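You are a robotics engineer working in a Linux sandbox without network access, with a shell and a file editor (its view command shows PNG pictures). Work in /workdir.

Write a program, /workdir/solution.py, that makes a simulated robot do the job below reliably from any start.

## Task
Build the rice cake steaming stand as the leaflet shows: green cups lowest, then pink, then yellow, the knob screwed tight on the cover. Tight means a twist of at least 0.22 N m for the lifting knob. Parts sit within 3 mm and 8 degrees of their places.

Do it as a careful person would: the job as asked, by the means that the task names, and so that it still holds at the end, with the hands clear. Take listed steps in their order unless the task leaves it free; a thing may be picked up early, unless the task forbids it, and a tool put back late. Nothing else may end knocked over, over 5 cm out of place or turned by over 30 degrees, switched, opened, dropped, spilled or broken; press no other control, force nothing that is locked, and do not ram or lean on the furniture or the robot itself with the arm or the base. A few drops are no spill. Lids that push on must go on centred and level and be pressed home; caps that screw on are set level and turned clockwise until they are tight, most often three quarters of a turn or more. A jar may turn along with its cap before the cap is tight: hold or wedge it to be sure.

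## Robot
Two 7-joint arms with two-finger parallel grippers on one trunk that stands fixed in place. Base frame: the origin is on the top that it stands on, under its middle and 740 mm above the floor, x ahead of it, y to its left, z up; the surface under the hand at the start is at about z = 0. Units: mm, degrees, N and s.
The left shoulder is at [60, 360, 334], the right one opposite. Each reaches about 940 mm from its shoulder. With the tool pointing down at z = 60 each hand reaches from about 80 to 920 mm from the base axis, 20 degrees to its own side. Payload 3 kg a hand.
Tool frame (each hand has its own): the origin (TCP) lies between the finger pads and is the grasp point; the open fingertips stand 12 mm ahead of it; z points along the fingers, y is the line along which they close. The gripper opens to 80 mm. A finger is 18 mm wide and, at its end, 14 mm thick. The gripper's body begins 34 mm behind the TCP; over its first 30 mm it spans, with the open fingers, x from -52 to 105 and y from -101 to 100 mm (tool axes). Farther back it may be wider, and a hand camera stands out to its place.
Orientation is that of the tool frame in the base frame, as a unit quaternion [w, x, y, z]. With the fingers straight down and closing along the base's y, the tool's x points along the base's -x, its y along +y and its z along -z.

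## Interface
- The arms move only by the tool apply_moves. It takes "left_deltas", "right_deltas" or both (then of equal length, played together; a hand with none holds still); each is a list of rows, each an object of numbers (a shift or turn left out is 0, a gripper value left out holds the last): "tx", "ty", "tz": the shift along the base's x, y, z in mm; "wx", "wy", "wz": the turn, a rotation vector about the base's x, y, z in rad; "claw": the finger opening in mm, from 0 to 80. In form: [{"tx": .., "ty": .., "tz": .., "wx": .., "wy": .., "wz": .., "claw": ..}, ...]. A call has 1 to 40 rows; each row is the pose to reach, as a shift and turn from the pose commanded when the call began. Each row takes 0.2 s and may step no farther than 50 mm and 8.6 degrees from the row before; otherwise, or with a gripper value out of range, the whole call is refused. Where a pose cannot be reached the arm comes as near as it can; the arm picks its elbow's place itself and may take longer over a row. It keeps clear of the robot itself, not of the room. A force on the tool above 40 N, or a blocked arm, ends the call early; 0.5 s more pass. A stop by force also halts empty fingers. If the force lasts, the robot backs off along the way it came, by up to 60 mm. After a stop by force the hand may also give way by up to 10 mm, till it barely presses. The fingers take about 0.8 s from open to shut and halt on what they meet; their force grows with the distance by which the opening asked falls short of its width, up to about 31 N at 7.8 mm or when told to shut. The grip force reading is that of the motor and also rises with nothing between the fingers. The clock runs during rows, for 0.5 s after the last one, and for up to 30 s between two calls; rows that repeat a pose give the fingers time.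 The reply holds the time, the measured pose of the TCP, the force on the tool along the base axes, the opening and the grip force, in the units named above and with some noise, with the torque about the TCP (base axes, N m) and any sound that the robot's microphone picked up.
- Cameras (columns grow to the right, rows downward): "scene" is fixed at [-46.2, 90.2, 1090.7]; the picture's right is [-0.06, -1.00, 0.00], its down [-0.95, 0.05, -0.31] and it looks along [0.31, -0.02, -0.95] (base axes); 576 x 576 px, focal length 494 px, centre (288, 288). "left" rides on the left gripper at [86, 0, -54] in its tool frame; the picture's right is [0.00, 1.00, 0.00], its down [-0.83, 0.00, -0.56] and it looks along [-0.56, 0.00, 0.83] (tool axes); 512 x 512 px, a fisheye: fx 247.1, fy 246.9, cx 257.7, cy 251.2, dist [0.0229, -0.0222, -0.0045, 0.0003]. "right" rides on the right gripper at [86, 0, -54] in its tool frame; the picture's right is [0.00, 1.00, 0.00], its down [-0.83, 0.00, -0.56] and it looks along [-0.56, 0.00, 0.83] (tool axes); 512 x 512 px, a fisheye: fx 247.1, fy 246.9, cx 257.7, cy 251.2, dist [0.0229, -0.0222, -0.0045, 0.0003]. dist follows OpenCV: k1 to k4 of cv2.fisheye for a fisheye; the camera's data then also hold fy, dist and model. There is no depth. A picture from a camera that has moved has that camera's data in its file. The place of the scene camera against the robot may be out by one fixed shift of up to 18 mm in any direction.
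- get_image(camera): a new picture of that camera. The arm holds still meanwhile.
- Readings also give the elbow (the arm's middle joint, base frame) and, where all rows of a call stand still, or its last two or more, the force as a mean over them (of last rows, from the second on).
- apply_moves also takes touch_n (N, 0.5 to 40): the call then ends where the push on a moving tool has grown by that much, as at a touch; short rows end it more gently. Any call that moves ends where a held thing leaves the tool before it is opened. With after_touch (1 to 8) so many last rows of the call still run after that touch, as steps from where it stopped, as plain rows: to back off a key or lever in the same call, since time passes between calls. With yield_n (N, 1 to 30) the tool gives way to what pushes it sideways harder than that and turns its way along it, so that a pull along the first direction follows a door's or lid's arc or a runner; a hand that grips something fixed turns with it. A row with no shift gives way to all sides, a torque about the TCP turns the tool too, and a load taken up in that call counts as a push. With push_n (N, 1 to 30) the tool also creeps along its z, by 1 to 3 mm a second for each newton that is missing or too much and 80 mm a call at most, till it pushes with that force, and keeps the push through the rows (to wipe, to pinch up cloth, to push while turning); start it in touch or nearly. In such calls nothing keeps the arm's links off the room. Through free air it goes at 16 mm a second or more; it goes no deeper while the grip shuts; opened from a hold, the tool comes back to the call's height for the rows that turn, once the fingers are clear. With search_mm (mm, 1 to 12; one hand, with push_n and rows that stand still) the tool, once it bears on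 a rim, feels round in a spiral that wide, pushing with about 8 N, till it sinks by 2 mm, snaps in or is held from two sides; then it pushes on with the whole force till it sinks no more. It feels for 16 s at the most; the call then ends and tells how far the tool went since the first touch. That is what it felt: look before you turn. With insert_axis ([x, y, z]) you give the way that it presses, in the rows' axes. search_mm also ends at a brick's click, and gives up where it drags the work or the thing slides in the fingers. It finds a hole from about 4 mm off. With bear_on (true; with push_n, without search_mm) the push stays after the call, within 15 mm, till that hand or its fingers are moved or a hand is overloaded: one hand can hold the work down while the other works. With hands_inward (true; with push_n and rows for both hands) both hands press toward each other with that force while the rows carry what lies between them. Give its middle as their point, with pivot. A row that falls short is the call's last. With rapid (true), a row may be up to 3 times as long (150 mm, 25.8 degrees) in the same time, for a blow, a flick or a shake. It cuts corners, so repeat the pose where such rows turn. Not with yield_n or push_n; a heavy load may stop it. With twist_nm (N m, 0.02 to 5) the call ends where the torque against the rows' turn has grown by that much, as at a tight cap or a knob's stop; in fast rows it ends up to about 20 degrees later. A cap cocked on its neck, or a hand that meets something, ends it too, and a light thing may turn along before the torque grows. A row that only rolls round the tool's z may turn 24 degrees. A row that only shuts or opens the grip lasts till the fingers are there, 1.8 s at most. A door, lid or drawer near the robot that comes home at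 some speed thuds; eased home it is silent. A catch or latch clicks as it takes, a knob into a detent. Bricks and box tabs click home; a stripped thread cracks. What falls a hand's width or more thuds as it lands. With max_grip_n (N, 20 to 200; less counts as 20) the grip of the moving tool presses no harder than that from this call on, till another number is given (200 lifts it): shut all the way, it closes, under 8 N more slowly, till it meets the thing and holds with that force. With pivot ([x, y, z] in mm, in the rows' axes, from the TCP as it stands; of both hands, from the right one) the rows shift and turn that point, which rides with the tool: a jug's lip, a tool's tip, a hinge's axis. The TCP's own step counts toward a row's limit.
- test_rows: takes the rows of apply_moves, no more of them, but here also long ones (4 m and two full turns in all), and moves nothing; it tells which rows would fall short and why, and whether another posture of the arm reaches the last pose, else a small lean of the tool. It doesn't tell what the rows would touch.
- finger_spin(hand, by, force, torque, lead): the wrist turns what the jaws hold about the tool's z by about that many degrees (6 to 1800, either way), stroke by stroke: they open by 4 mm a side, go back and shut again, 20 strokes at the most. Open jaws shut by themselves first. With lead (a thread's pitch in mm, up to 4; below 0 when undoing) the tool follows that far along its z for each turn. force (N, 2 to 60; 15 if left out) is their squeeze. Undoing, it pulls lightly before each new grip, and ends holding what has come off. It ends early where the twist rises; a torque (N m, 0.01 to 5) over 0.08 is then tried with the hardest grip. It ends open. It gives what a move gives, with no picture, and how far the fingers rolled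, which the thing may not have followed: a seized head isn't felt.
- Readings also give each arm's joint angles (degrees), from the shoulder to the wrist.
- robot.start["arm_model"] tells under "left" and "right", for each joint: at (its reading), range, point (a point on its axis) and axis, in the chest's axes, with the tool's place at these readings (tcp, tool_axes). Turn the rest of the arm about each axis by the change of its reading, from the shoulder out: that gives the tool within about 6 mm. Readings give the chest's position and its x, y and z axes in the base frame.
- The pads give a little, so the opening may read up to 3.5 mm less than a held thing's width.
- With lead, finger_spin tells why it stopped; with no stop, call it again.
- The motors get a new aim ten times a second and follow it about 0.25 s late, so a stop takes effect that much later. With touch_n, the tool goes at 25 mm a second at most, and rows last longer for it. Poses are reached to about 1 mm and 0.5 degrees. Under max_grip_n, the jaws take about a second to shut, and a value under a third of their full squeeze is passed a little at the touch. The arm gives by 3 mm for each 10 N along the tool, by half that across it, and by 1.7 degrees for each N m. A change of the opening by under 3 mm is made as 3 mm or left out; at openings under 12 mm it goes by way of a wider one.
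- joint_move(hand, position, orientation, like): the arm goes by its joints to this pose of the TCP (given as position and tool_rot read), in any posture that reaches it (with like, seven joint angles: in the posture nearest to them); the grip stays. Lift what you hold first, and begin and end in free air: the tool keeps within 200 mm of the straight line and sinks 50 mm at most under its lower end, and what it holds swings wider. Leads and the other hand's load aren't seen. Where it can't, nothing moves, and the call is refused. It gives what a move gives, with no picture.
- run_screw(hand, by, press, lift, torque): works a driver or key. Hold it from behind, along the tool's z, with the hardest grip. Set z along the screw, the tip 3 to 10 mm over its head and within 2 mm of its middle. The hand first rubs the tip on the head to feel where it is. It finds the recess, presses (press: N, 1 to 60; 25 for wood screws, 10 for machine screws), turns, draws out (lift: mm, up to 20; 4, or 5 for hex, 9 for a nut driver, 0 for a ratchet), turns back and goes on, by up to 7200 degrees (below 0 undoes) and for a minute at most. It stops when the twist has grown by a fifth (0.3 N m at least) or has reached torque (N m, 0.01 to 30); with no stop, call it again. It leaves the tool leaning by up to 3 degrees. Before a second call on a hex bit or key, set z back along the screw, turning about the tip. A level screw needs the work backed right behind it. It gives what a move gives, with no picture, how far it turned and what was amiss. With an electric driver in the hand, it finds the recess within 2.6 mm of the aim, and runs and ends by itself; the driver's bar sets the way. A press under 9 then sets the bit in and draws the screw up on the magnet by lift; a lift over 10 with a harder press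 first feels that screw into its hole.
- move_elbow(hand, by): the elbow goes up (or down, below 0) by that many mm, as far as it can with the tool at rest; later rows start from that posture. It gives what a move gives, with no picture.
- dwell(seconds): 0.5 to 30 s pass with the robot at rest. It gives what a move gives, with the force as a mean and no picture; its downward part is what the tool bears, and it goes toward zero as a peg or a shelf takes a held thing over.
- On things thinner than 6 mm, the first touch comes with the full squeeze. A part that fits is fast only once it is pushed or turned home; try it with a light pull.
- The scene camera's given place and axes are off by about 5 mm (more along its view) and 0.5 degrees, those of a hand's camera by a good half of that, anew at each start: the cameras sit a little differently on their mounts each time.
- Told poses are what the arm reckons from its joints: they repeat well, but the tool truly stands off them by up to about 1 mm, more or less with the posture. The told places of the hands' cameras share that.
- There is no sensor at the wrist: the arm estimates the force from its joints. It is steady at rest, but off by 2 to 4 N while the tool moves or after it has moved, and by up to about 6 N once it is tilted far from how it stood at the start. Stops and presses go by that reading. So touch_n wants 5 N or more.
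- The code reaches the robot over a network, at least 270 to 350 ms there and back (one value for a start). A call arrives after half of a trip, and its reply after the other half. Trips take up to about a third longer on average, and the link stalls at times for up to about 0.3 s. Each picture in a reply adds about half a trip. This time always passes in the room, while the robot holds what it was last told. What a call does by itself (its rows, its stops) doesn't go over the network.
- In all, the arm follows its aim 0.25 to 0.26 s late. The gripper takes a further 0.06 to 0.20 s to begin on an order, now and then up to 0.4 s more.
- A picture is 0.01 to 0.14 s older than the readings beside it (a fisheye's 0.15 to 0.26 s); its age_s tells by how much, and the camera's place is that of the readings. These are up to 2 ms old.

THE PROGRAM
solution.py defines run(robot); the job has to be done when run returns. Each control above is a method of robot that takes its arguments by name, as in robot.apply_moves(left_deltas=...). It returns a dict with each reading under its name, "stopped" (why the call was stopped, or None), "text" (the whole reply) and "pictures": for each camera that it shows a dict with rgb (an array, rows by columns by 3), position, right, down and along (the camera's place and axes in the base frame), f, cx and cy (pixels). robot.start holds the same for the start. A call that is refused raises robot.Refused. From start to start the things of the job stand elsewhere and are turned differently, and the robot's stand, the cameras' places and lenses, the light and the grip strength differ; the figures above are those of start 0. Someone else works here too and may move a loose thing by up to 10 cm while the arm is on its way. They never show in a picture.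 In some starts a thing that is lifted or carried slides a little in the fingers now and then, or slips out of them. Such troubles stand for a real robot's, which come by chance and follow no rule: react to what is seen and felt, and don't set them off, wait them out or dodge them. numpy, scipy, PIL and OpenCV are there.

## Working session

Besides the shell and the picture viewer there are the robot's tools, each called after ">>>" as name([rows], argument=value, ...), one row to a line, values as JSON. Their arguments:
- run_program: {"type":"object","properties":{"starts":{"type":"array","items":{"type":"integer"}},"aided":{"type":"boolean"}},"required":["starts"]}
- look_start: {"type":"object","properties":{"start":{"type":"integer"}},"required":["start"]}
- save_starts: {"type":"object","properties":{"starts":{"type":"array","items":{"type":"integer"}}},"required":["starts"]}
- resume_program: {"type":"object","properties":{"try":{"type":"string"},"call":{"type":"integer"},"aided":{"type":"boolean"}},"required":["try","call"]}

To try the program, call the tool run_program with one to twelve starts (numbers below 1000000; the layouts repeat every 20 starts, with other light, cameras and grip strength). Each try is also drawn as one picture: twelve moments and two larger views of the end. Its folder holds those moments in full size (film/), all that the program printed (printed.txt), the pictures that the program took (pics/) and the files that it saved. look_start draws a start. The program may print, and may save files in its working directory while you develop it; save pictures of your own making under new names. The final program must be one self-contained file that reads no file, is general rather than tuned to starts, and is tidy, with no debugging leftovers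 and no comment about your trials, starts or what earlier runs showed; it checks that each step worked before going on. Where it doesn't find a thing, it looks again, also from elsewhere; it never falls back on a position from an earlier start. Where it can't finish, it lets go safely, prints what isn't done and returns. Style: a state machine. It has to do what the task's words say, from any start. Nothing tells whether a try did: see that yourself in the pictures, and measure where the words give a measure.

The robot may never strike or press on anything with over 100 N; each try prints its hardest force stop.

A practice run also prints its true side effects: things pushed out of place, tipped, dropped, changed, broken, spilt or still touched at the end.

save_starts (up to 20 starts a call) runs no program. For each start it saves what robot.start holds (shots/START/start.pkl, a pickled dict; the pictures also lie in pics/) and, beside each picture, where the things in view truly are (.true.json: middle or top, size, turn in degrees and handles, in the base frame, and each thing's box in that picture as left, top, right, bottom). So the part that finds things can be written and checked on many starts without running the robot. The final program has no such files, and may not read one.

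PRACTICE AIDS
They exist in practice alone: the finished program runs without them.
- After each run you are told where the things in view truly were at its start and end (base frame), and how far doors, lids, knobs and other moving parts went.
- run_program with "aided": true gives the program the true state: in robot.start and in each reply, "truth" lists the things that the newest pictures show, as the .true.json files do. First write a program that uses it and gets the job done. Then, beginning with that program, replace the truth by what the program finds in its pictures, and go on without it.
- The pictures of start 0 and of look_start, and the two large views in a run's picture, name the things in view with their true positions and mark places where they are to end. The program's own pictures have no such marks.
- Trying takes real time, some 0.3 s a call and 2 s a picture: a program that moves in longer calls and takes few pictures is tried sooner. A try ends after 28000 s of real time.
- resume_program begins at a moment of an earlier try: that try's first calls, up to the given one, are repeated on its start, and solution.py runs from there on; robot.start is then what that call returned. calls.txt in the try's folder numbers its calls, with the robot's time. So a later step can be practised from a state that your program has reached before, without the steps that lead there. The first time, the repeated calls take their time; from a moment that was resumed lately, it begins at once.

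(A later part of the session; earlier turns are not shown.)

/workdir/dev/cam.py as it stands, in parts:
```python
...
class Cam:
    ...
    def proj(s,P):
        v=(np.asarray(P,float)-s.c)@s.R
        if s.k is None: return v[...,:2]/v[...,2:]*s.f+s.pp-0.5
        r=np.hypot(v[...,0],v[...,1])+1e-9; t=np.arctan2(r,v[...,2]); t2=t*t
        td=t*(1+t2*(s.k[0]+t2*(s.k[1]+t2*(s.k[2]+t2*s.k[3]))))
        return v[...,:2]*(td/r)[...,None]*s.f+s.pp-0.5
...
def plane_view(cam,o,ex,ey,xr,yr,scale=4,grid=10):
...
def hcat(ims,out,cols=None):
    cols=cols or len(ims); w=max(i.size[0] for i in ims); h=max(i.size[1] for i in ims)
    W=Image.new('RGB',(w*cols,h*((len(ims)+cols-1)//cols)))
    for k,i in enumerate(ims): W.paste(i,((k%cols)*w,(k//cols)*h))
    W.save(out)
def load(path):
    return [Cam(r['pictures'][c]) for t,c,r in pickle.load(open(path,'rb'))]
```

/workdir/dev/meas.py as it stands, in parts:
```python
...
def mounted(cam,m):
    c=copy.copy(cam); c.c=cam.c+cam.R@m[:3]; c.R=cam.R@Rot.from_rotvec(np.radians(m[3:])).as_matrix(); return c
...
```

>>> run_program(starts=[10,11,12,13,14,15,16,17,18,19], aided=true)

```text
start 10: the program ran to its end; ended at 24 s after 17 calls; force stops 0; side effects: none; picture: runs/009_start10/film.png
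truly, at the start (base frame, mm): steaming tier middle [239.0, 300.0, 36.0], turned -103.0 degrees; green cake cup middle [370.0, -263.0, 29.0], turned -90.0 degrees; green cake cup middle [192.0, -248.0, 15.0], turned -174.0 degrees; green cake cup middle [375.0, -409.0, 29.0], turned 33.0 degrees; green cake cup middle [247.0, -448.0, 29.0], turned 148.0 degrees; steaming tier middle [457.0, 287.0, 36.0], turned -90.0 degrees; pink cake cup middle [474.0, -183.0, 29.0], turned 119.0 degrees; pink cake cup middle [282.0, -358.0, 29.0], turned 106.0 degrees; pink cake cup middle [375.0, -488.0, 16.0], turned 130.0 degrees; pink cake cup middle [473.0, -270.0, 29.0], turned -145.0 degrees; steaming tier middle [295.0, 118.0, 36.0], turned -90.0 degrees; yellow cake cup middle [298.0, -218.0, 29.0], turned -97.0 degrees; yellow cake cup middle [449.0, -360.0, 29.0], turned -163.0 degrees; yellow cake cup middle [394.0, -164.0, 29.0], turned 58.0 degrees; yellow cake cup middle [352.0, -337.0, 29.0], turned -109.0 degrees; drip cover middle [523.0, 62.0, 25.0], turned -139.0 degrees
truly, at the end (base frame, mm): steaming tier middle [239.0, 300.0, 36.0], turned -103.0 degrees; green cake cup middle [370.0, -263.0, 29.0], turned -90.0 degrees; green cake cup middle [192.0, -248.0, 15.0], turned -174.0 degrees; green cake cup middle [375.0, -409.0, 29.0], turned 33.0 degrees; green cake cup middle [247.0, -448.0, 29.0], turned 148.0 degrees; steaming tier middle [457.0, 287.0, 36.0], turned -90.0 degrees; pink cake cup middle [474.0, -183.0, 29.0], turned 119.0 degrees; pink cake cup middle [282.0, -358.0, 29.0], turned 106.0 degrees; pink cake cup middle [375.0, -488.0, 16.0], turned 130.0 degrees; pink cake cup middle [473.0, -270.0, 29.0], turned -145.0 degrees;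 steaming tier middle [295.0, 118.0, 36.0], turned -90.0 degrees; yellow cake cup middle [298.0, -218.0, 29.0], turned -97.0 degrees; yellow cake cup middle [449.0, -360.0, 29.0], turned -163.0 degrees; yellow cake cup middle [394.0, -164.0, 29.0], turned 58.0 degrees; yellow cake cup middle [352.0, -337.0, 29.0], turned -109.0 degrees; drip cover middle [523.0, 62.0, 25.0], turned -139.0 degrees

start 11: the program ran to its end; ended at 25 s after 17 calls; force stops 0; side effects: none; picture: runs/009_start11/film.png
truly, at the start (base frame, mm): steaming tier middle [265.0, 440.0, 36.0], turned -2.0 degrees; green cake cup middle [496.0, -311.0, 29.0], turned -101.0 degrees; green cake cup middle [223.0, -115.0, 29.0], turned 23.0 degrees; green cake cup middle [371.0, -411.0, 15.0], turned 156.0 degrees; green cake cup middle [300.0, -281.0, 29.0], turned -160.0 degrees; steaming tier middle [447.0, 428.0, 36.0], turned 12.0 degrees; pink cake cup middle [463.0, -47.0, 29.0], turned 86.0 degrees; pink cake cup middle [199.0, -291.0, 19.0], turned -110.0 degrees; pink cake cup middle [474.0, -232.0, 29.0], turned 43.0 degrees; pink cake cup middle [482.0, -143.0, 29.0], turned -93.0 degrees; steaming tier middle [295.0, 218.0, 36.0], turned -90.0 degrees; yellow cake cup middle [199.0, -366.0, 16.0], turned -173.0 degrees; yellow cake cup middle [422.0, -324.0, 29.0], turned -166.0 degrees; yellow cake cup middle [363.0, -62.0, 29.0], turned -156.0 degrees; yellow cake cup middle [370.0, -241.0, 29.0], turned -90.0 degrees; drip cover middle [513.0, 150.0, 25.0], turned -169.0 degrees
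truly, at the end (base frame, mm): steaming tier middle [265.0, 440.0, 36.0], turned -2.0 degrees; green cake cup middle [496.0, -311.0, 29.0], turned -101.0 degrees; green cake cup middle [223.0, -115.0, 29.0], turned 23.0 degrees; green cake cup middle [371.0, -411.0, 15.0], turned 156.0 degrees; green cake cup middle [300.0, -281.0, 29.0], turned -160.0 degrees; steaming tier middle [447.0, 428.0, 36.0], turned 12.0 degrees; pink cake cup middle [463.0, -47.0, 29.0], turned 86.0 degrees; pink cake cup middle [199.0, -291.0, 19.0], turned -110.0 degrees; pink cake cup middle [474.0, -232.0, 29.0], turned 43.0 degrees; pink cake cup middle [482.0, -143.0, 29.0], turned -93.0 degrees; steaming tier middle [295.0, 218.0, 36.0], turned -90.0 degrees; yellow cake cup middle [199.0, -366.0, 16.0], turned -173.0 degrees; yellow cake cup middle [422.0, -324.0, 29.0], turned -166.0 degrees; yellow cake cup middle [363.0, -62.0, 29.0], turned -156.0 degrees; yellow cake cup middle [370.0, -241.0, 29.0], turned -90.0 degrees; drip cover middle [513.0, 150.0, 25.0], turned -169.0 degrees

start 12: the program ran to its end; ended at 24 s after 17 calls; force stops 0; side effects: none; picture: runs/009_start12/film.png
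truly, at the start (base frame, mm): steaming tier middle [242.0, 322.0, 36.0], turned 81.0 degrees; green cake cup middle [375.0, -371.0, 29.0], turned -47.0 degrees; green cake cup middle [186.0, -163.0, 15.0], turned 1.0 degrees; green cake cup middle [455.0, -290.0, 29.0], turned -142.0 degrees; green cake cup middle [193.0, -253.0, 15.0], turned -48.0 degrees; steaming tier middle [545.0, 310.0, 35.0], turned -129.0 degrees; pink cake cup middle [508.0, -154.0, 29.0], turned -14.0 degrees; pink cake cup middle [259.0, -169.0, 29.0], turned 87.0 degrees; pink cake cup middle [359.0, -456.0, 29.0], turned 127.0 degrees; pink cake cup middle [439.0, -196.0, 29.0], turned 121.0 degrees; steaming tier middle [224.0, 110.0, 36.0], turned 94.0 degrees; yellow cake cup middle [242.0, -382.0, 29.0], turned -53.0 degrees; yellow cake cup middle [485.0, -441.0, 29.0], turned 155.0 degrees; yellow cake cup middle [425.0, -115.0, 29.0], turned 128.0 degrees; yellow cake cup middle [460.0, -366.0, 29.0], turned 158.0 degrees; drip cover middle [457.0, 118.0, 25.0], turned -90.0 degrees
truly, at the end (base frame, mm): steaming tier middle [242.0, 322.0, 36.0], turned 81.0 degrees; green cake cup middle [375.0, -371.0, 29.0], turned -47.0 degrees; green cake cup middle [186.0, -163.0, 15.0], turned 1.0 degrees; green cake cup middle [455.0, -290.0, 29.0], turned -142.0 degrees; green cake cup middle [193.0, -253.0, 15.0], turned -48.0 degrees; steaming tier middle [545.0, 310.0, 35.0], turned -129.0 degrees; pink cake cup middle [508.0, -154.0, 29.0], turned -14.0 degrees; pink cake cup middle [259.0, -169.0, 29.0], turned 87.0 degrees; pink cake cup middle [359.0, -456.0, 29.0], turned 127.0 degrees; pink cake cup middle [439.0, -196.0, 29.0], turned 121.0 degrees; steaming tier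 middle [224.0, 110.0, 36.0], turned 94.0 degrees; yellow cake cup middle [242.0, -382.0, 29.0], turned -53.0 degrees; yellow cake cup middle [485.0, -441.0, 29.0], turned 155.0 degrees; yellow cake cup middle [425.0, -115.0, 29.0], turned 128.0 degrees; yellow cake cup middle [460.0, -366.0, 29.0], turned 158.0 degrees; drip cover middle [457.0, 118.0, 25.0], turned -90.0 degrees

start 13: the program ran to its end; ended at 23 s after 17 calls; force stops 0; side effects: none; picture: runs/009_start13/film.png
truly, at the start (base frame, mm): steaming tier middle [295.0, 387.0, 36.0], turned -90.0 degrees; green cake cup middle [340.0, -86.0, 29.0], turned 23.0 degrees; green cake cup middle [198.0, 2.0, 16.0], turned 47.0 degrees; green cake cup middle [438.0, -328.0, 29.0], turned 88.0 degrees; green cake cup middle [199.0, -131.0, 19.0], turned 148.0 degrees; steaming tier middle [497.0, 401.0, 36.0], turned -7.0 degrees; pink cake cup middle [413.0, -85.0, 29.0], turned -46.0 degrees; pink cake cup middle [261.0, -299.0, 29.0], turned -153.0 degrees; pink cake cup middle [418.0, -416.0, 15.0], turned -84.0 degrees; pink cake cup middle [497.0, -13.0, 29.0], turned 13.0 degrees; steaming tier middle [295.0, 218.0, 36.0], turned -90.0 degrees; yellow cake cup middle [288.0, -183.0, 29.0], turned -136.0 degrees; yellow cake cup middle [357.0, -399.0, 15.0], turned -173.0 degrees; yellow cake cup middle [471.0, -159.0, 29.0], turned 46.0 degrees; yellow cake cup middle [370.0, -241.0, 29.0], turned -90.0 degrees; drip cover middle [552.0, 218.0, 23.0], turned -176.0 degrees
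truly, at the end (base frame, mm): steaming tier middle [295.0, 387.0, 36.0], turned -90.0 degrees; green cake cup middle [340.0, -86.0, 29.0], turned 23.0 degrees; green cake cup middle [198.0, 2.0, 16.0], turned 47.0 degrees; green cake cup middle [438.0, -328.0, 29.0], turned 88.0 degrees; green cake cup middle [199.0, -131.0, 19.0], turned 148.0 degrees; steaming tier middle [497.0, 401.0, 36.0], turned -7.0 degrees; pink cake cup middle [413.0, -85.0, 29.0], turned -46.0 degrees; pink cake cup middle [261.0, -299.0, 29.0], turned -153.0 degrees; pink cake cup middle [418.0, -416.0, 15.0], turned -84.0 degrees; pink cake cup middle [497.0, -13.0, 29.0], turned 13.0 degrees; steaming tier middle [295.0, 218.0, 36.0], turned -90.0 degrees; yellow cake cup middle [288.0, -183.0, 29.0], turned -136.0 degrees; yellow cake cup middle [357.0, -399.0, 15.0], turned -173.0 degrees; yellow cake cup middle [471.0, -159.0, 29.0], turned 46.0 degrees; yellow cake cup middle [370.0, -241.0, 29.0], turned -90.0 degrees; drip cover middle [552.0, 218.0, 23.0], turned -176.0 degrees

start 14: the program ran to its end; ended at 24 s after 17 calls; force stops 0; side effects: none; picture: runs/009_start14/film.png
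truly, at the start (base frame, mm): steaming tier middle [285.0, 380.0, 36.0], turned 96.0 degrees; green cake cup middle [350.0, -228.0, 29.0], turned -96.0 degrees; green cake cup middle [193.0, -144.0, 19.0], turned 42.0 degrees; green cake cup middle [448.0, -297.0, 29.0], turned -81.0 degrees; green cake cup middle [304.0, -438.0, 16.0], turned 98.0 degrees; steaming tier middle [541.0, 351.0, 35.0], turned -87.0 degrees; pink cake cup middle [447.0, -194.0, 29.0], turned 33.0 degrees; pink cake cup middle [199.0, -334.0, 19.0], turned -163.0 degrees; pink cake cup middle [481.0, -437.0, 16.0], turned -146.0 degrees; pink cake cup middle [457.0, -68.0, 29.0], turned -78.0 degrees; steaming tier middle [295.0, 168.0, 36.0], turned -90.0 degrees; yellow cake cup middle [247.0, -245.0, 29.0], turned -128.0 degrees; yellow cake cup middle [377.0, -303.0, 29.0], turned 16.0 degrees; yellow cake cup middle [371.0, -442.0, 19.0], turned 132.0 degrees; yellow cake cup middle [340.0, -111.0, 29.0], turned -57.0 degrees; drip cover middle [520.0, 148.0, 25.0], turned 14.0 degrees
truly, at the end (base frame, mm): steaming tier middle [285.0, 380.0, 36.0], turned 96.0 degrees; green cake cup middle [350.0, -228.0, 29.0], turned -96.0 degrees; green cake cup middle [193.0, -144.0, 19.0], turned 42.0 degrees; green cake cup middle [448.0, -297.0, 29.0], turned -81.0 degrees; green cake cup middle [304.0, -438.0, 16.0], turned 98.0 degrees; steaming tier middle [541.0, 351.0, 35.0], turned -87.0 degrees; pink cake cup middle [447.0, -194.0, 29.0], turned 33.0 degrees; pink cake cup middle [199.0, -334.0, 19.0], turned -163.0 degrees; pink cake cup middle [481.0, -437.0, 16.0], turned -146.0 degrees; pink cake cup middle [457.0, -68.0, 29.0], turned -78.0 degrees; steaming tier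 middle [295.0, 168.0, 36.0], turned -90.0 degrees; yellow cake cup middle [247.0, -245.0, 29.0], turned -128.0 degrees; yellow cake cup middle [377.0, -303.0, 29.0], turned 16.0 degrees; yellow cake cup middle [371.0, -442.0, 19.0], turned 132.0 degrees; yellow cake cup middle [340.0, -111.0, 29.0], turned -57.0 degrees; drip cover middle [520.0, 148.0, 25.0], turned 14.0 degrees

start 15: the program ran to its end; ended at 25 s after 17 calls; force stops 0; side effects: none; picture: runs/009_start15/film.png
truly, at the start (base frame, mm): steaming tier middle [237.0, 443.0, 36.0], turned -141.0 degrees; green cake cup middle [401.0, -140.0, 29.0], turned 102.0 degrees; green cake cup middle [288.0, -253.0, 29.0], turned 91.0 degrees; green cake cup middle [366.0, -392.0, 15.0], turned -39.0 degrees; green cake cup middle [191.0, -359.0, 19.0], turned 77.0 degrees; steaming tier middle [478.0, 391.0, 36.0], turned 5.0 degrees; pink cake cup middle [433.0, -60.0, 29.0], turned -87.0 degrees; pink cake cup middle [274.0, -339.0, 29.0], turned -113.0 degrees; pink cake cup middle [461.0, -397.0, 15.0], turned -11.0 degrees; pink cake cup middle [473.0, -124.0, 29.0], turned 19.0 degrees; steaming tier middle [216.0, 215.0, 36.0], turned 86.0 degrees; yellow cake cup middle [237.0, -99.0, 29.0], turned 64.0 degrees; yellow cake cup middle [443.0, -273.0, 29.0], turned 175.0 degrees; yellow cake cup middle [366.0, -69.0, 29.0], turned 73.0 degrees; yellow cake cup middle [349.0, -277.0, 29.0], turned 8.0 degrees; drip cover middle [556.0, 152.0, 22.0], turned 158.0 degrees
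truly, at the end (base frame, mm): steaming tier middle [237.0, 443.0, 36.0], turned -141.0 degrees; green cake cup middle [401.0, -140.0, 29.0], turned 102.0 degrees; green cake cup middle [288.0, -253.0, 29.0], turned 91.0 degrees; green cake cup middle [366.0, -392.0, 15.0], turned -39.0 degrees; green cake cup middle [191.0, -359.0, 19.0], turned 77.0 degrees; steaming tier middle [478.0, 391.0, 36.0], turned 5.0 degrees; pink cake cup middle [433.0, -60.0, 29.0], turned -87.0 degrees; pink cake cup middle [274.0, -339.0, 29.0], turned -113.0 degrees; pink cake cup middle [461.0, -397.0, 15.0], turned -11.0 degrees; pink cake cup middle [473.0, -124.0, 29.0], turned 19.0 degrees; steaming tier middle [216.0, 215.0, 36.0], turned 86.0 degrees; yellow cake cup middle [237.0, -99.0, 29.0], turned 64.0 degrees; yellow cake cup middle [443.0, -273.0, 29.0], turned 175.0 degrees; yellow cake cup middle [366.0, -69.0, 29.0], turned 73.0 degrees; yellow cake cup middle [349.0, -277.0, 29.0], turned 8.0 degrees; drip cover middle [556.0, 152.0, 22.0], turned 158.0 degrees

start 16: the program ran to its end; ended at 22 s after 17 calls; force stops 0; side effects: none; picture: runs/009_start16/film.png
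truly, at the start (base frame, mm): steaming tier middle [224.0, 537.0, 36.0], turned -179.0 degrees; green cake cup middle [425.0, -241.0, 29.0], turned -81.0 degrees; green cake cup middle [261.0, -21.0, 29.0], turned 103.0 degrees; green cake cup middle [395.0, 38.0, 29.0], turned 2.0 degrees; green cake cup middle [236.0, -287.0, 19.0], turned 66.0 degrees; steaming tier middle [493.0, 503.0, 36.0], turned -64.0 degrees; pink cake cup middle [484.0, 2.0, 29.0], turned 169.0 degrees; pink cake cup middle [252.0, -176.0, 29.0], turned -66.0 degrees; pink cake cup middle [342.0, -243.0, 29.0], turned 5.0 degrees; pink cake cup middle [403.0, -306.0, 15.0], turned 15.0 degrees; steaming tier middle [295.0, 318.0, 36.0], turned -90.0 degrees; yellow cake cup middle [193.0, 63.0, 19.0], turned 135.0 degrees; yellow cake cup middle [493.0, -220.0, 29.0], turned -150.0 degrees; yellow cake cup middle [460.0, -65.0, 29.0], turned 67.0 degrees; yellow cake cup middle [370.0, -141.0, 29.0], turned -90.0 degrees; drip cover middle [513.0, 298.0, 25.0], turned 86.0 degrees
truly, at the end (base frame, mm): steaming tier middle [224.0, 537.0, 36.0], turned -179.0 degrees; green cake cup middle [425.0, -241.0, 29.0], turned -81.0 degrees; green cake cup middle [261.0, -21.0, 29.0], turned 103.0 degrees; green cake cup middle [395.0, 38.0, 29.0], turned 2.0 degrees; green cake cup middle [236.0, -287.0, 19.0], turned 66.0 degrees; steaming tier middle [493.0, 503.0, 36.0], turned -64.0 degrees; pink cake cup middle [484.0, 2.0, 29.0], turned 169.0 degrees; pink cake cup middle [252.0, -176.0, 29.0], turned -66.0 degrees; pink cake cup middle [342.0, -243.0, 29.0], turned 5.0 degrees; pink cake cup middle [403.0, -306.0, 15.0], turned 15.0 degrees; steaming tier middle [295.0, 318.0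, 36.0], turned -90.0 degrees; yellow cake cup middle [193.0, 63.0, 19.0], turned 135.0 degrees; yellow cake cup middle [493.0, -220.0, 29.0], turned -150.0 degrees; yellow cake cup middle [460.0, -65.0, 29.0], turned 67.0 degrees; yellow cake cup middle [370.0, -141.0, 29.0], turned -90.0 degrees; drip cover middle [513.0, 298.0, 25.0], turned 86.0 degrees

start 17: the program ran to its end; ended at 26 s after 17 calls; force stops 0; side effects: none; picture: runs/009_start17/film.png
truly, at the start (base frame, mm): steaming tier middle [210.0, 289.0, 35.0], turned 94.0 degrees; green cake cup middle [423.0, -116.0, 29.0], turned 117.0 degrees; green cake cup middle [282.0, -332.0, 29.0], turned 154.0 degrees; green cake cup middle [458.0, -364.0, 29.0], turned 52.0 degrees; green cake cup middle [315.0, -487.0, 20.0], turned 107.0 degrees; steaming tier middle [516.0, 358.0, 36.0], turned 121.0 degrees; pink cake cup middle [501.0, -127.0, 29.0], turned -147.0 degrees; pink cake cup middle [186.0, -216.0, 15.0], turned 52.0 degrees; pink cake cup middle [404.0, -460.0, 29.0], turned -28.0 degrees; pink cake cup middle [455.0, -263.0, 29.0], turned -90.0 degrees; steaming tier middle [295.0, 118.0, 36.0], turned -90.0 degrees; yellow cake cup middle [197.0, -374.0, 20.0], turned -94.0 degrees; yellow cake cup middle [482.0, -461.0, 29.0], turned 28.0 degrees; yellow cake cup middle [370.0, -185.0, 29.0], turned -90.0 degrees; yellow cake cup middle [367.0, -289.0, 29.0], turned 139.0 degrees; drip cover middle [518.0, 93.0, 25.0], turned -169.0 degrees
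truly, at the end (base frame, mm): steaming tier middle [210.0, 289.0, 35.0], turned 94.0 degrees; green cake cup middle [423.0, -116.0, 29.0], turned 117.0 degrees; green cake cup middle [282.0, -332.0, 29.0], turned 154.0 degrees; green cake cup middle [458.0, -364.0, 29.0], turned 52.0 degrees; green cake cup middle [315.0, -487.0, 20.0], turned 107.0 degrees; steaming tier middle [516.0, 358.0, 36.0], turned 121.0 degrees; pink cake cup middle [501.0, -127.0, 29.0], turned -147.0 degrees; pink cake cup middle [186.0, -216.0, 15.0], turned 52.0 degrees; pink cake cup middle [404.0, -460.0, 29.0], turned -28.0 degrees; pink cake cup middle [455.0, -263.0, 29.0], turned -90.0 degrees; steaming tier middle [295.0, 118.0, 36.0], turned -90.0 degrees; yellow cake cup middle [197.0, -374.0, 20.0], turned -94.0 degrees; yellow cake cup middle [482.0, -461.0, 29.0], turned 28.0 degrees; yellow cake cup middle [370.0, -185.0, 29.0], turned -90.0 degrees; yellow cake cup middle [367.0, -289.0, 29.0], turned 139.0 degrees; drip cover middle [518.0, 93.0, 25.0], turned -169.0 degrees

start 18: the program ran to its end; ended at 27 s after 17 calls; force stops 0; side effects: none; picture: runs/009_start18/film.png
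truly, at the start (base frame, mm): steaming tier middle [251.0, 456.0, 36.0], turned -28.0 degrees; green cake cup middle [444.0, -145.0, 29.0], turned 83.0 degrees; green cake cup middle [270.0, -105.0, 29.0], turned 135.0 degrees; green cake cup middle [369.0, -388.0, 16.0], turned 67.0 degrees; green cake cup middle [192.0, -71.0, 15.0], turned -177.0 degrees; steaming tier middle [496.0, 392.0, 36.0], turned -99.0 degrees; pink cake cup middle [442.0, -14.0, 29.0], turned 166.0 degrees; pink cake cup middle [198.0, -316.0, 16.0], turned 133.0 degrees; pink cake cup middle [370.0, -319.0, 29.0], turned -90.0 degrees; pink cake cup middle [366.0, -83.0, 29.0], turned 33.0 degrees; steaming tier middle [309.0, 266.0, 36.0], turned 179.0 degrees; yellow cake cup middle [188.0, 89.0, 15.0], turned -135.0 degrees; yellow cake cup middle [456.0, -385.0, 19.0], turned -112.0 degrees; yellow cake cup middle [468.0, -236.0, 29.0], turned 161.0 degrees; yellow cake cup middle [376.0, -164.0, 29.0], turned 153.0 degrees; drip cover middle [491.0, 181.0, 25.0], turned -108.0 degrees
truly, at the end (base frame, mm): steaming tier middle [251.0, 456.0, 36.0], turned -28.0 degrees; green cake cup middle [444.0, -145.0, 29.0], turned 83.0 degrees; green cake cup middle [270.0, -105.0, 29.0], turned 135.0 degrees; green cake cup middle [369.0, -388.0, 16.0], turned 67.0 degrees; green cake cup middle [192.0, -71.0, 15.0], turned -177.0 degrees; steaming tier middle [496.0, 392.0, 36.0], turned -99.0 degrees; pink cake cup middle [442.0, -14.0, 29.0], turned 166.0 degrees; pink cake cup middle [198.0, -316.0, 16.0], turned 133.0 degrees; pink cake cup middle [370.0, -319.0, 29.0], turned -90.0 degrees; pink cake cup middle [366.0, -83.0, 29.0], turned 33.0 degrees; steaming tier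 middle [309.0, 266.0, 36.0], turned 179.0 degrees; yellow cake cup middle [188.0, 89.0, 15.0], turned -135.0 degrees; yellow cake cup middle [456.0, -385.0, 19.0], turned -112.0 degrees; yellow cake cup middle [468.0, -236.0, 29.0], turned 161.0 degrees; yellow cake cup middle [376.0, -164.0, 29.0], turned 153.0 degrees; drip cover middle [491.0, 181.0, 25.0], turned -108.0 degrees

start 19: the program ran to its end; ended at 24 s after 17 calls; force stops 0; side effects: none; picture: runs/009_start19/film.png
truly, at the start (base frame, mm): steaming tier middle [255.0, 378.0, 35.0], turned -122.0 degrees; green cake cup middle [433.0, -127.0, 29.0], turned -173.0 degrees; green cake cup middle [231.0, -178.0, 29.0], turned -15.0 degrees; green cake cup middle [497.0, -356.0, 29.0], turned 75.0 degrees; green cake cup middle [285.0, -419.0, 29.0], turned -90.0 degrees; steaming tier middle [507.0, 328.0, 36.0], turned -152.0 degrees; pink cake cup middle [400.0, -191.0, 29.0], turned 173.0 degrees; pink cake cup middle [200.0, -467.0, 16.0], turned 179.0 degrees; pink cake cup middle [425.0, -493.0, 15.0], turned 146.0 degrees; pink cake cup middle [361.0, -270.0, 29.0], turned 129.0 degrees; steaming tier middle [205.0, 158.0, 35.0], turned -108.0 degrees; yellow cake cup middle [248.0, -351.0, 29.0], turned -131.0 degrees; yellow cake cup middle [455.0, -419.0, 29.0], turned -90.0 degrees; yellow cake cup middle [357.0, -413.0, 29.0], turned 58.0 degrees; yellow cake cup middle [432.0, -324.0, 29.0], turned 17.0 degrees; drip cover middle [514.0, 101.0, 25.0], turned 89.0 degrees
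truly, at the end (base frame, mm): steaming tier middle [255.0, 378.0, 35.0], turned -122.0 degrees; green cake cup middle [433.0, -127.0, 29.0], turned -173.0 degrees; green cake cup middle [231.0, -178.0, 29.0], turned -15.0 degrees; green cake cup middle [497.0, -356.0, 29.0], turned 75.0 degrees; green cake cup middle [285.0, -419.0, 29.0], turned -90.0 degrees; steaming tier middle [507.0, 328.0, 36.0], turned -152.0 degrees; pink cake cup middle [400.0, -191.0, 29.0], turned 173.0 degrees; pink cake cup middle [200.0, -467.0, 16.0], turned 179.0 degrees; pink cake cup middle [425.0, -493.0, 15.0], turned 146.0 degrees; pink cake cup middle [361.0, -270.0, 29.0], turned 129.0 degrees; steaming tier middle [205.0, 158.0, 35.0], turned -108.0 degrees; yellow cake cup middle [248.0, -351.0, 29.0], turned -131.0 degrees; yellow cake cup middle [455.0, -419.0, 29.0], turned -90.0 degrees; yellow cake cup middle [357.0, -413.0, 29.0], turned 58.0 degrees; yellow cake cup middle [432.0, -324.0, 29.0], turned 17.0 degrees; drip cover middle [514.0, 101.0, 25.0], turned 89.0 degrees
```

```bash
cd /workdir/dev; ls -l --time-style=full-iso ../runs/009_start*/shots.pkl | awk '{print $7,$9}'; cat > data.py <<'E'
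import pickle,glob,numpy as np
def survey(s):
    f=glob.glob(f'/workdir/runs/00[89]_start{s}/shots.pkl')[0]
    S=pickle.load(open(f,'rb'))
    T={}
    for t,c,r in S:
        for x in r['truth']: T[(x['name'],tuple(x['centre']))]=x
    return [(c,r['pictures'][c]) for t,c,r in S],list(T.values())
E
python3 - <<'E'
from data import *
from cam import *
ims=[]
for s in range(20):
    V,T=survey(s)
    ims.append(Image.fromarray(V[5][1]['rgb'][:400]).resize((384,300),Image.LANCZOS))
hcat(ims,'/tmp/a.png',5)
E
```

```text
13:14:33.398372650 ../runs/009_start10/shots.pkl
13:14:50.525851365 ../runs/009_start11/shots.pkl
13:15:01.932418892 ../runs/009_start12/shots.pkl
13:14:34.557723140 ../runs/009_start13/shots.pkl
13:14:35.135323361 ../runs/009_start14/shots.pkl
13:15:01.908354216 ../runs/009_start15/shots.pkl
13:14:46.815087105 ../runs/009_start16/shots.pkl
13:14:50.951230339 ../runs/009_start17/shots.pkl
13:14:49.813452513 ../runs/009_start18/shots.pkl
13:14:33.675695646 ../runs/009_start19/shots.pkl
```

View /tmp/a.png

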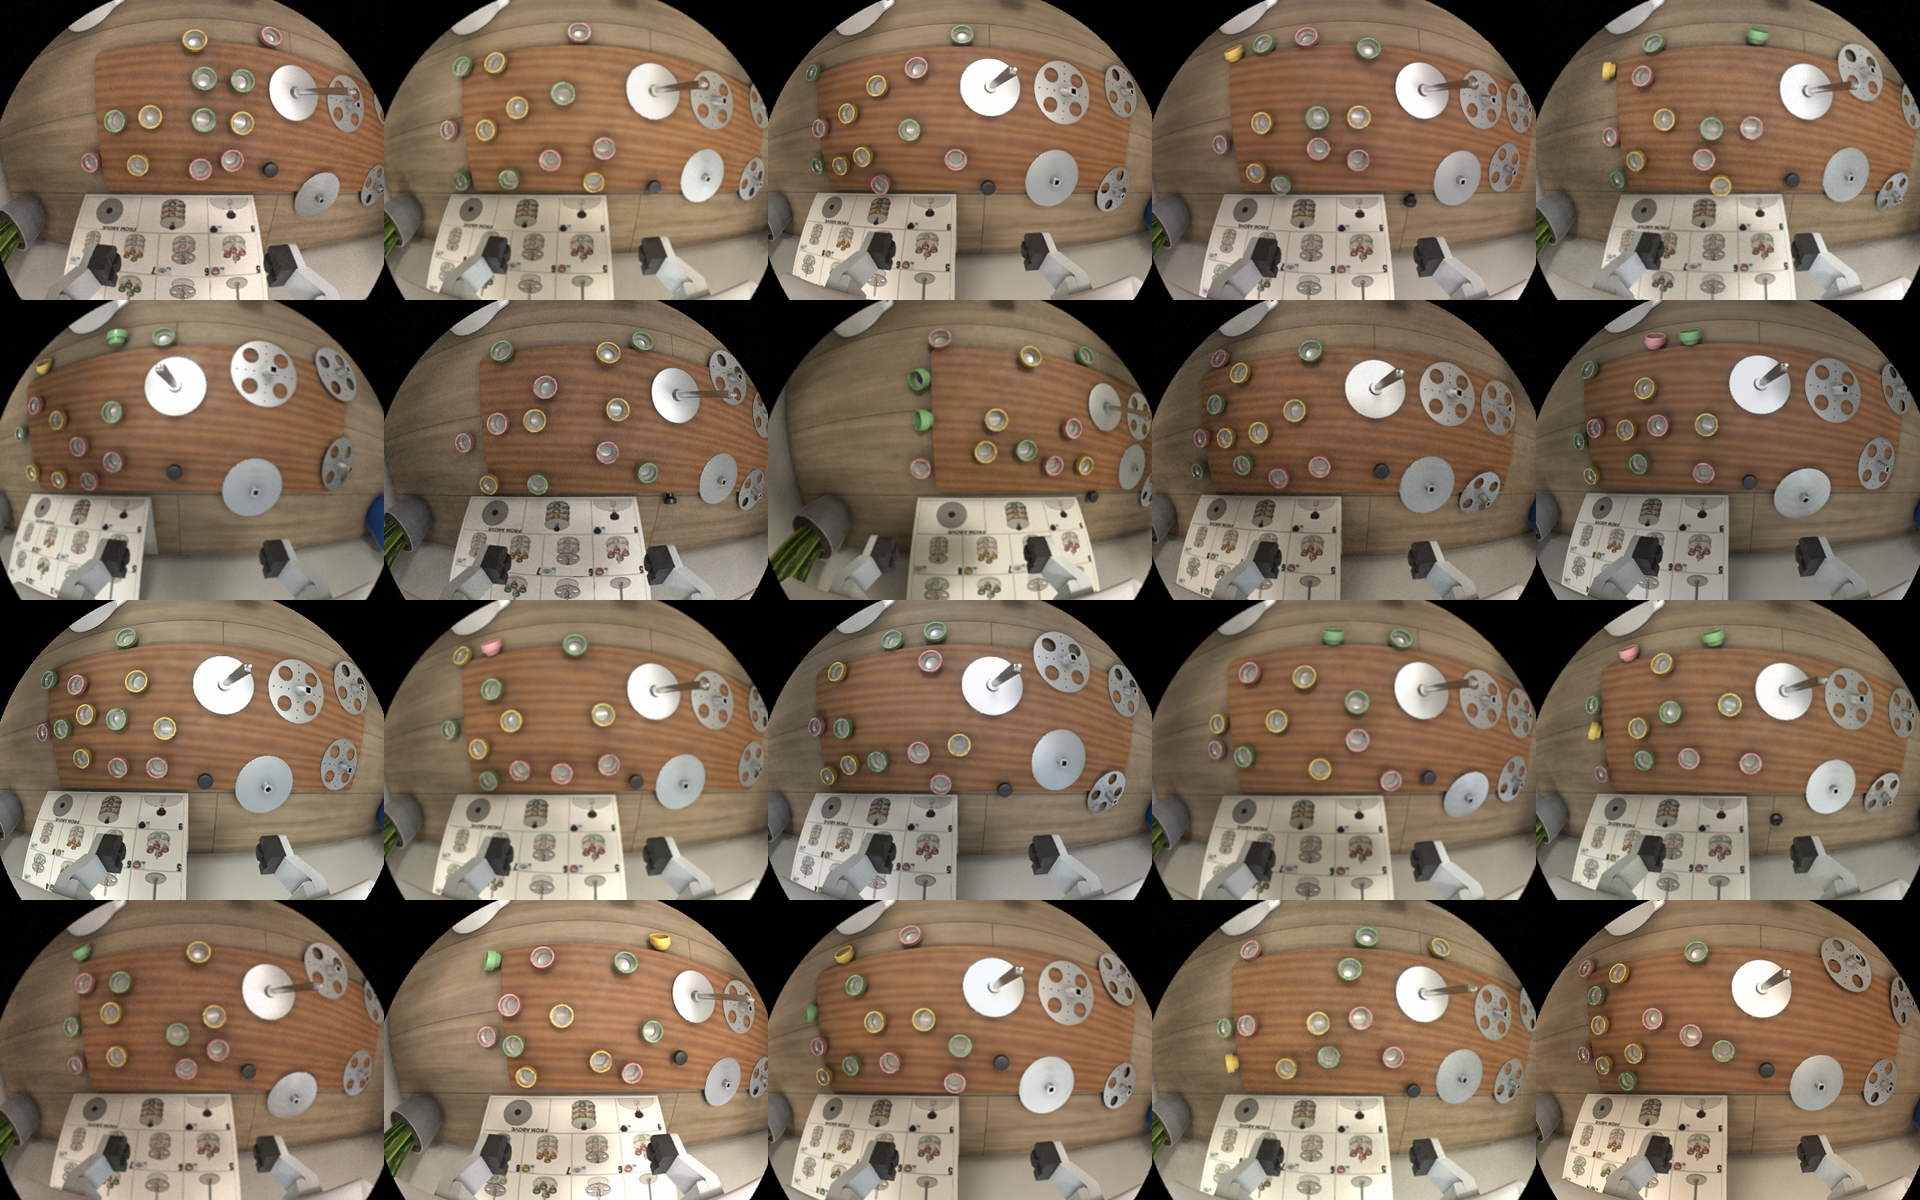

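```bash
cd /workdir/dev; python3 - <<'E'
from data import *
from cam import *
ims=[]
SY={0:100,1:50,2:-50,3:50,4:50,5:-130,6:100,7:250,8:-50,9:-50,10:-50,11:50,12:-50,13:50,14:0,15:50,16:150,17:-50,18:50,19:-50}
for s in range(20):
    V,T=survey(s)
    i=3 if SY[s]>20 else 5
    c=Cam(V[i][1])
    ims.append(plane_view(c,[0,0,14],[1,0,0],[0,1,0],(440,620),(SY[s]-130,SY[s]+20),scale=2,grid=50))
hcat(ims,'/tmp/a.png',5)
E
```

```text
(no output)
```

View /tmp/a.png

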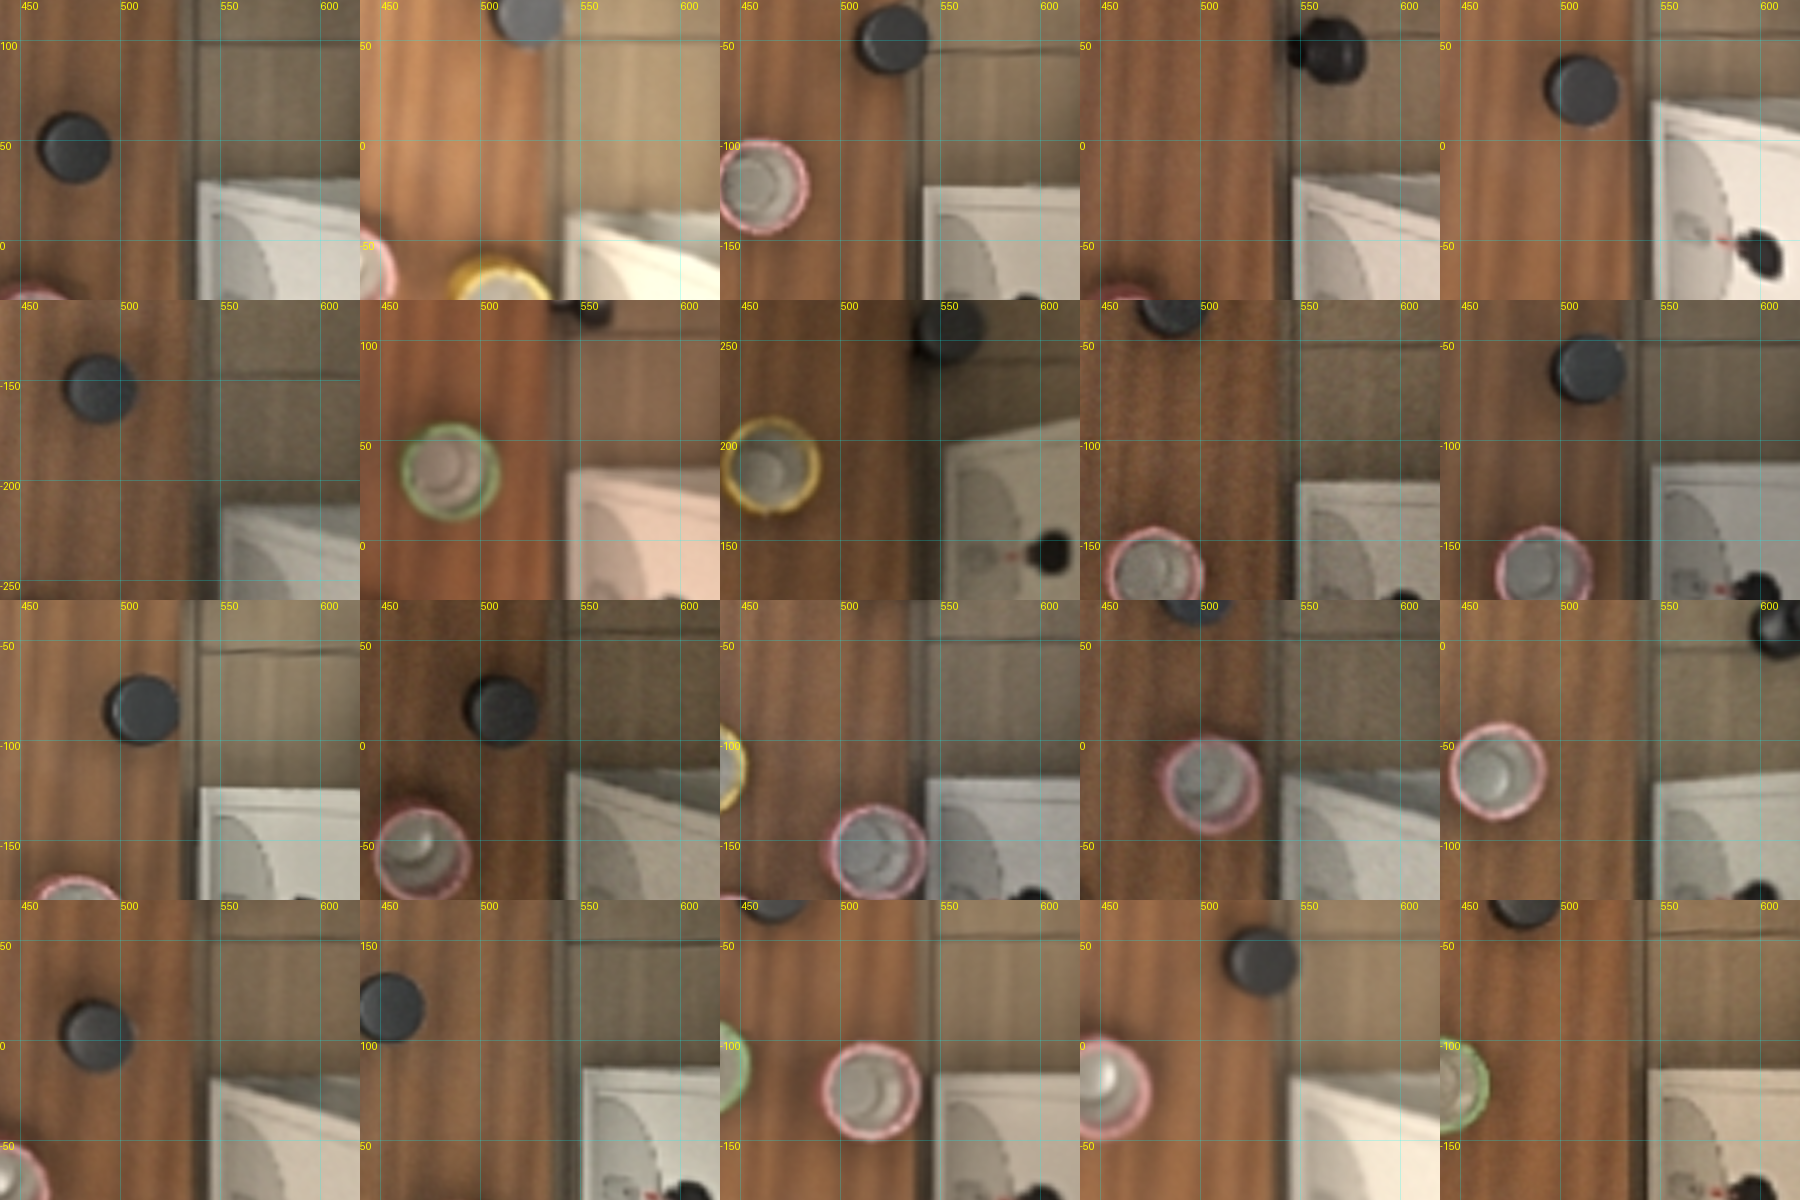

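```bash
cd /workdir/dev; cat > mosaic.py <<'E'
from data import *
from cam import *
def mosaic(V,z,xr=(-100,850),yr=(-950,950),sc=0.5,hands=('left','right')):
    xs=np.arange(xr[1],xr[0],-1/sc); ys=np.arange(yr[1],yr[0],-1/sc)
    Y,X=np.meshgrid(ys,xs); P=np.stack([X,Y,0*X+z],-1)
    best=np.full(X.shape,1e9); out=np.zeros(X.shape+(3,),np.uint8)
    for h,p in V:
        if h not in hands: continue
        c=Cam(p); uv=c.proj(P).astype(np.float32)
        d=np.linalg.norm(P-c.c,axis=-1)
        bad=(np.linalg.norm(uv-c.pp,axis=-1)>258)|(uv[...,1]>400)|(uv.min(-1)<1)|(uv.max(-1)>510)
        d=d+1e4*bad+500*((uv[...,1]>310)&(np.abs(uv[...,0]-257)>80))
        im=cv2.remap(c.rgb,uv[...,0],uv[...,1],cv2.INTER_LINEAR)
        m=(d<best)&~bad; out[m]=im[m]; best[m]=d[m]
    im=Image.fromarray(out); d=ImageDraw.Draw(im,'RGBA')
    for x in range(-100,900,100):
        v=(xr[1]-x)*sc; d.line([(0,v),(im.size[0],v)],fill=(0,255,255,60)); d.text((0,v),str(x),fill=(255,255,0))
    for y in range(-900,1000,100):
        u=(yr[1]-y)*sc; d.line([(u,0),(u,im.size[1])],fill=(0,255,255,60)); d.text((u,0),str(y),fill=(255,255,0))
    return im
if __name__=='__main__':
    hcat([mosaic(survey(s)[0],0) for s in (0,5,7,14)],'/tmp/a.png',2)
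E
python3 mosaic.py
```

```text
(no output)
```

View /tmp/a.png

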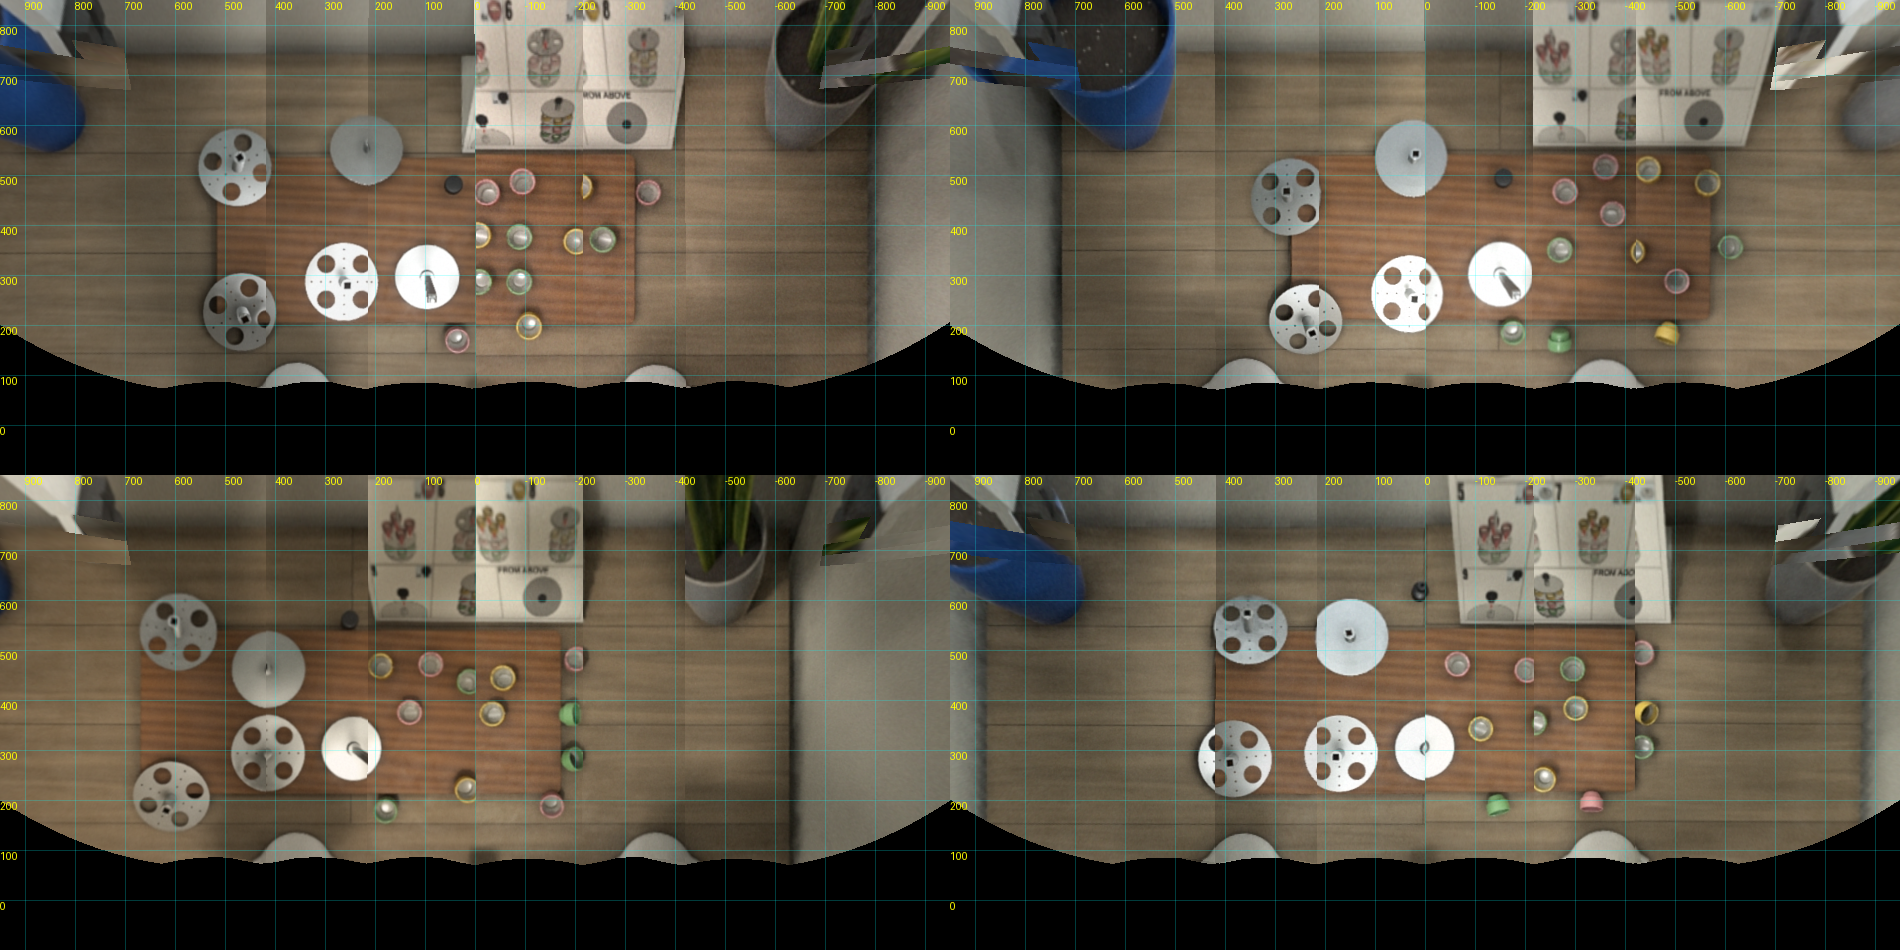

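```bash
cd /workdir/dev; python3 - <<'E'
from data import *
from cam import *
from meas import mounted
C=load('../runs/004_start0/shots.pkl')
# vertical slice at the leaflet's left end (y=32) seen from the left, plus slices for the plant and the pole
a=plane_view(mounted(C[11],np.array([1.2,1,3.3,0,0,0])),[0,32,0],[1,0,0],[0,0,1],(450,850),(-20,380),scale=1.4,grid=50)
b=plane_view(mounted(C[16],np.array([1.2,1,3.3,0,0,0])),[0,32,0],[1,0,0],[0,0,1],(450,850),(-20,380),scale=1.4,grid=50)
c=plane_view(mounted(C[0],np.array([1.2,1,3.3,0,0,0])),[0,32,0],[1,0,0],[0,0,1],(450,850),(-20,380),scale=1.4,grid=50)
d=plane_view(mounted(C[0],np.array([1.2,1,3.3,0,0,0])),[0,-660,0],[1,0,0],[0,0,1],(300,1000),(-20,680),scale=0.8,grid=50)
e=plane_view(mounted(C[0],np.array([1.2,1,3.3,0,0,0])),[0,0,0],[1,0,0],[0,0,1],(-200,300),(-20,480),scale=1.1,grid=50)
f=plane_view(mounted(C[2],np.array([1.2,1,3.3,0,0,0])),[0,-388,0],[1,0,0],[0,0,1],(450,850),(-20,380),scale=1.4,grid=50)
hcat([a,b,c,d,e,f],'/tmp/a.png',3)
E
```

```text
(no output)
```

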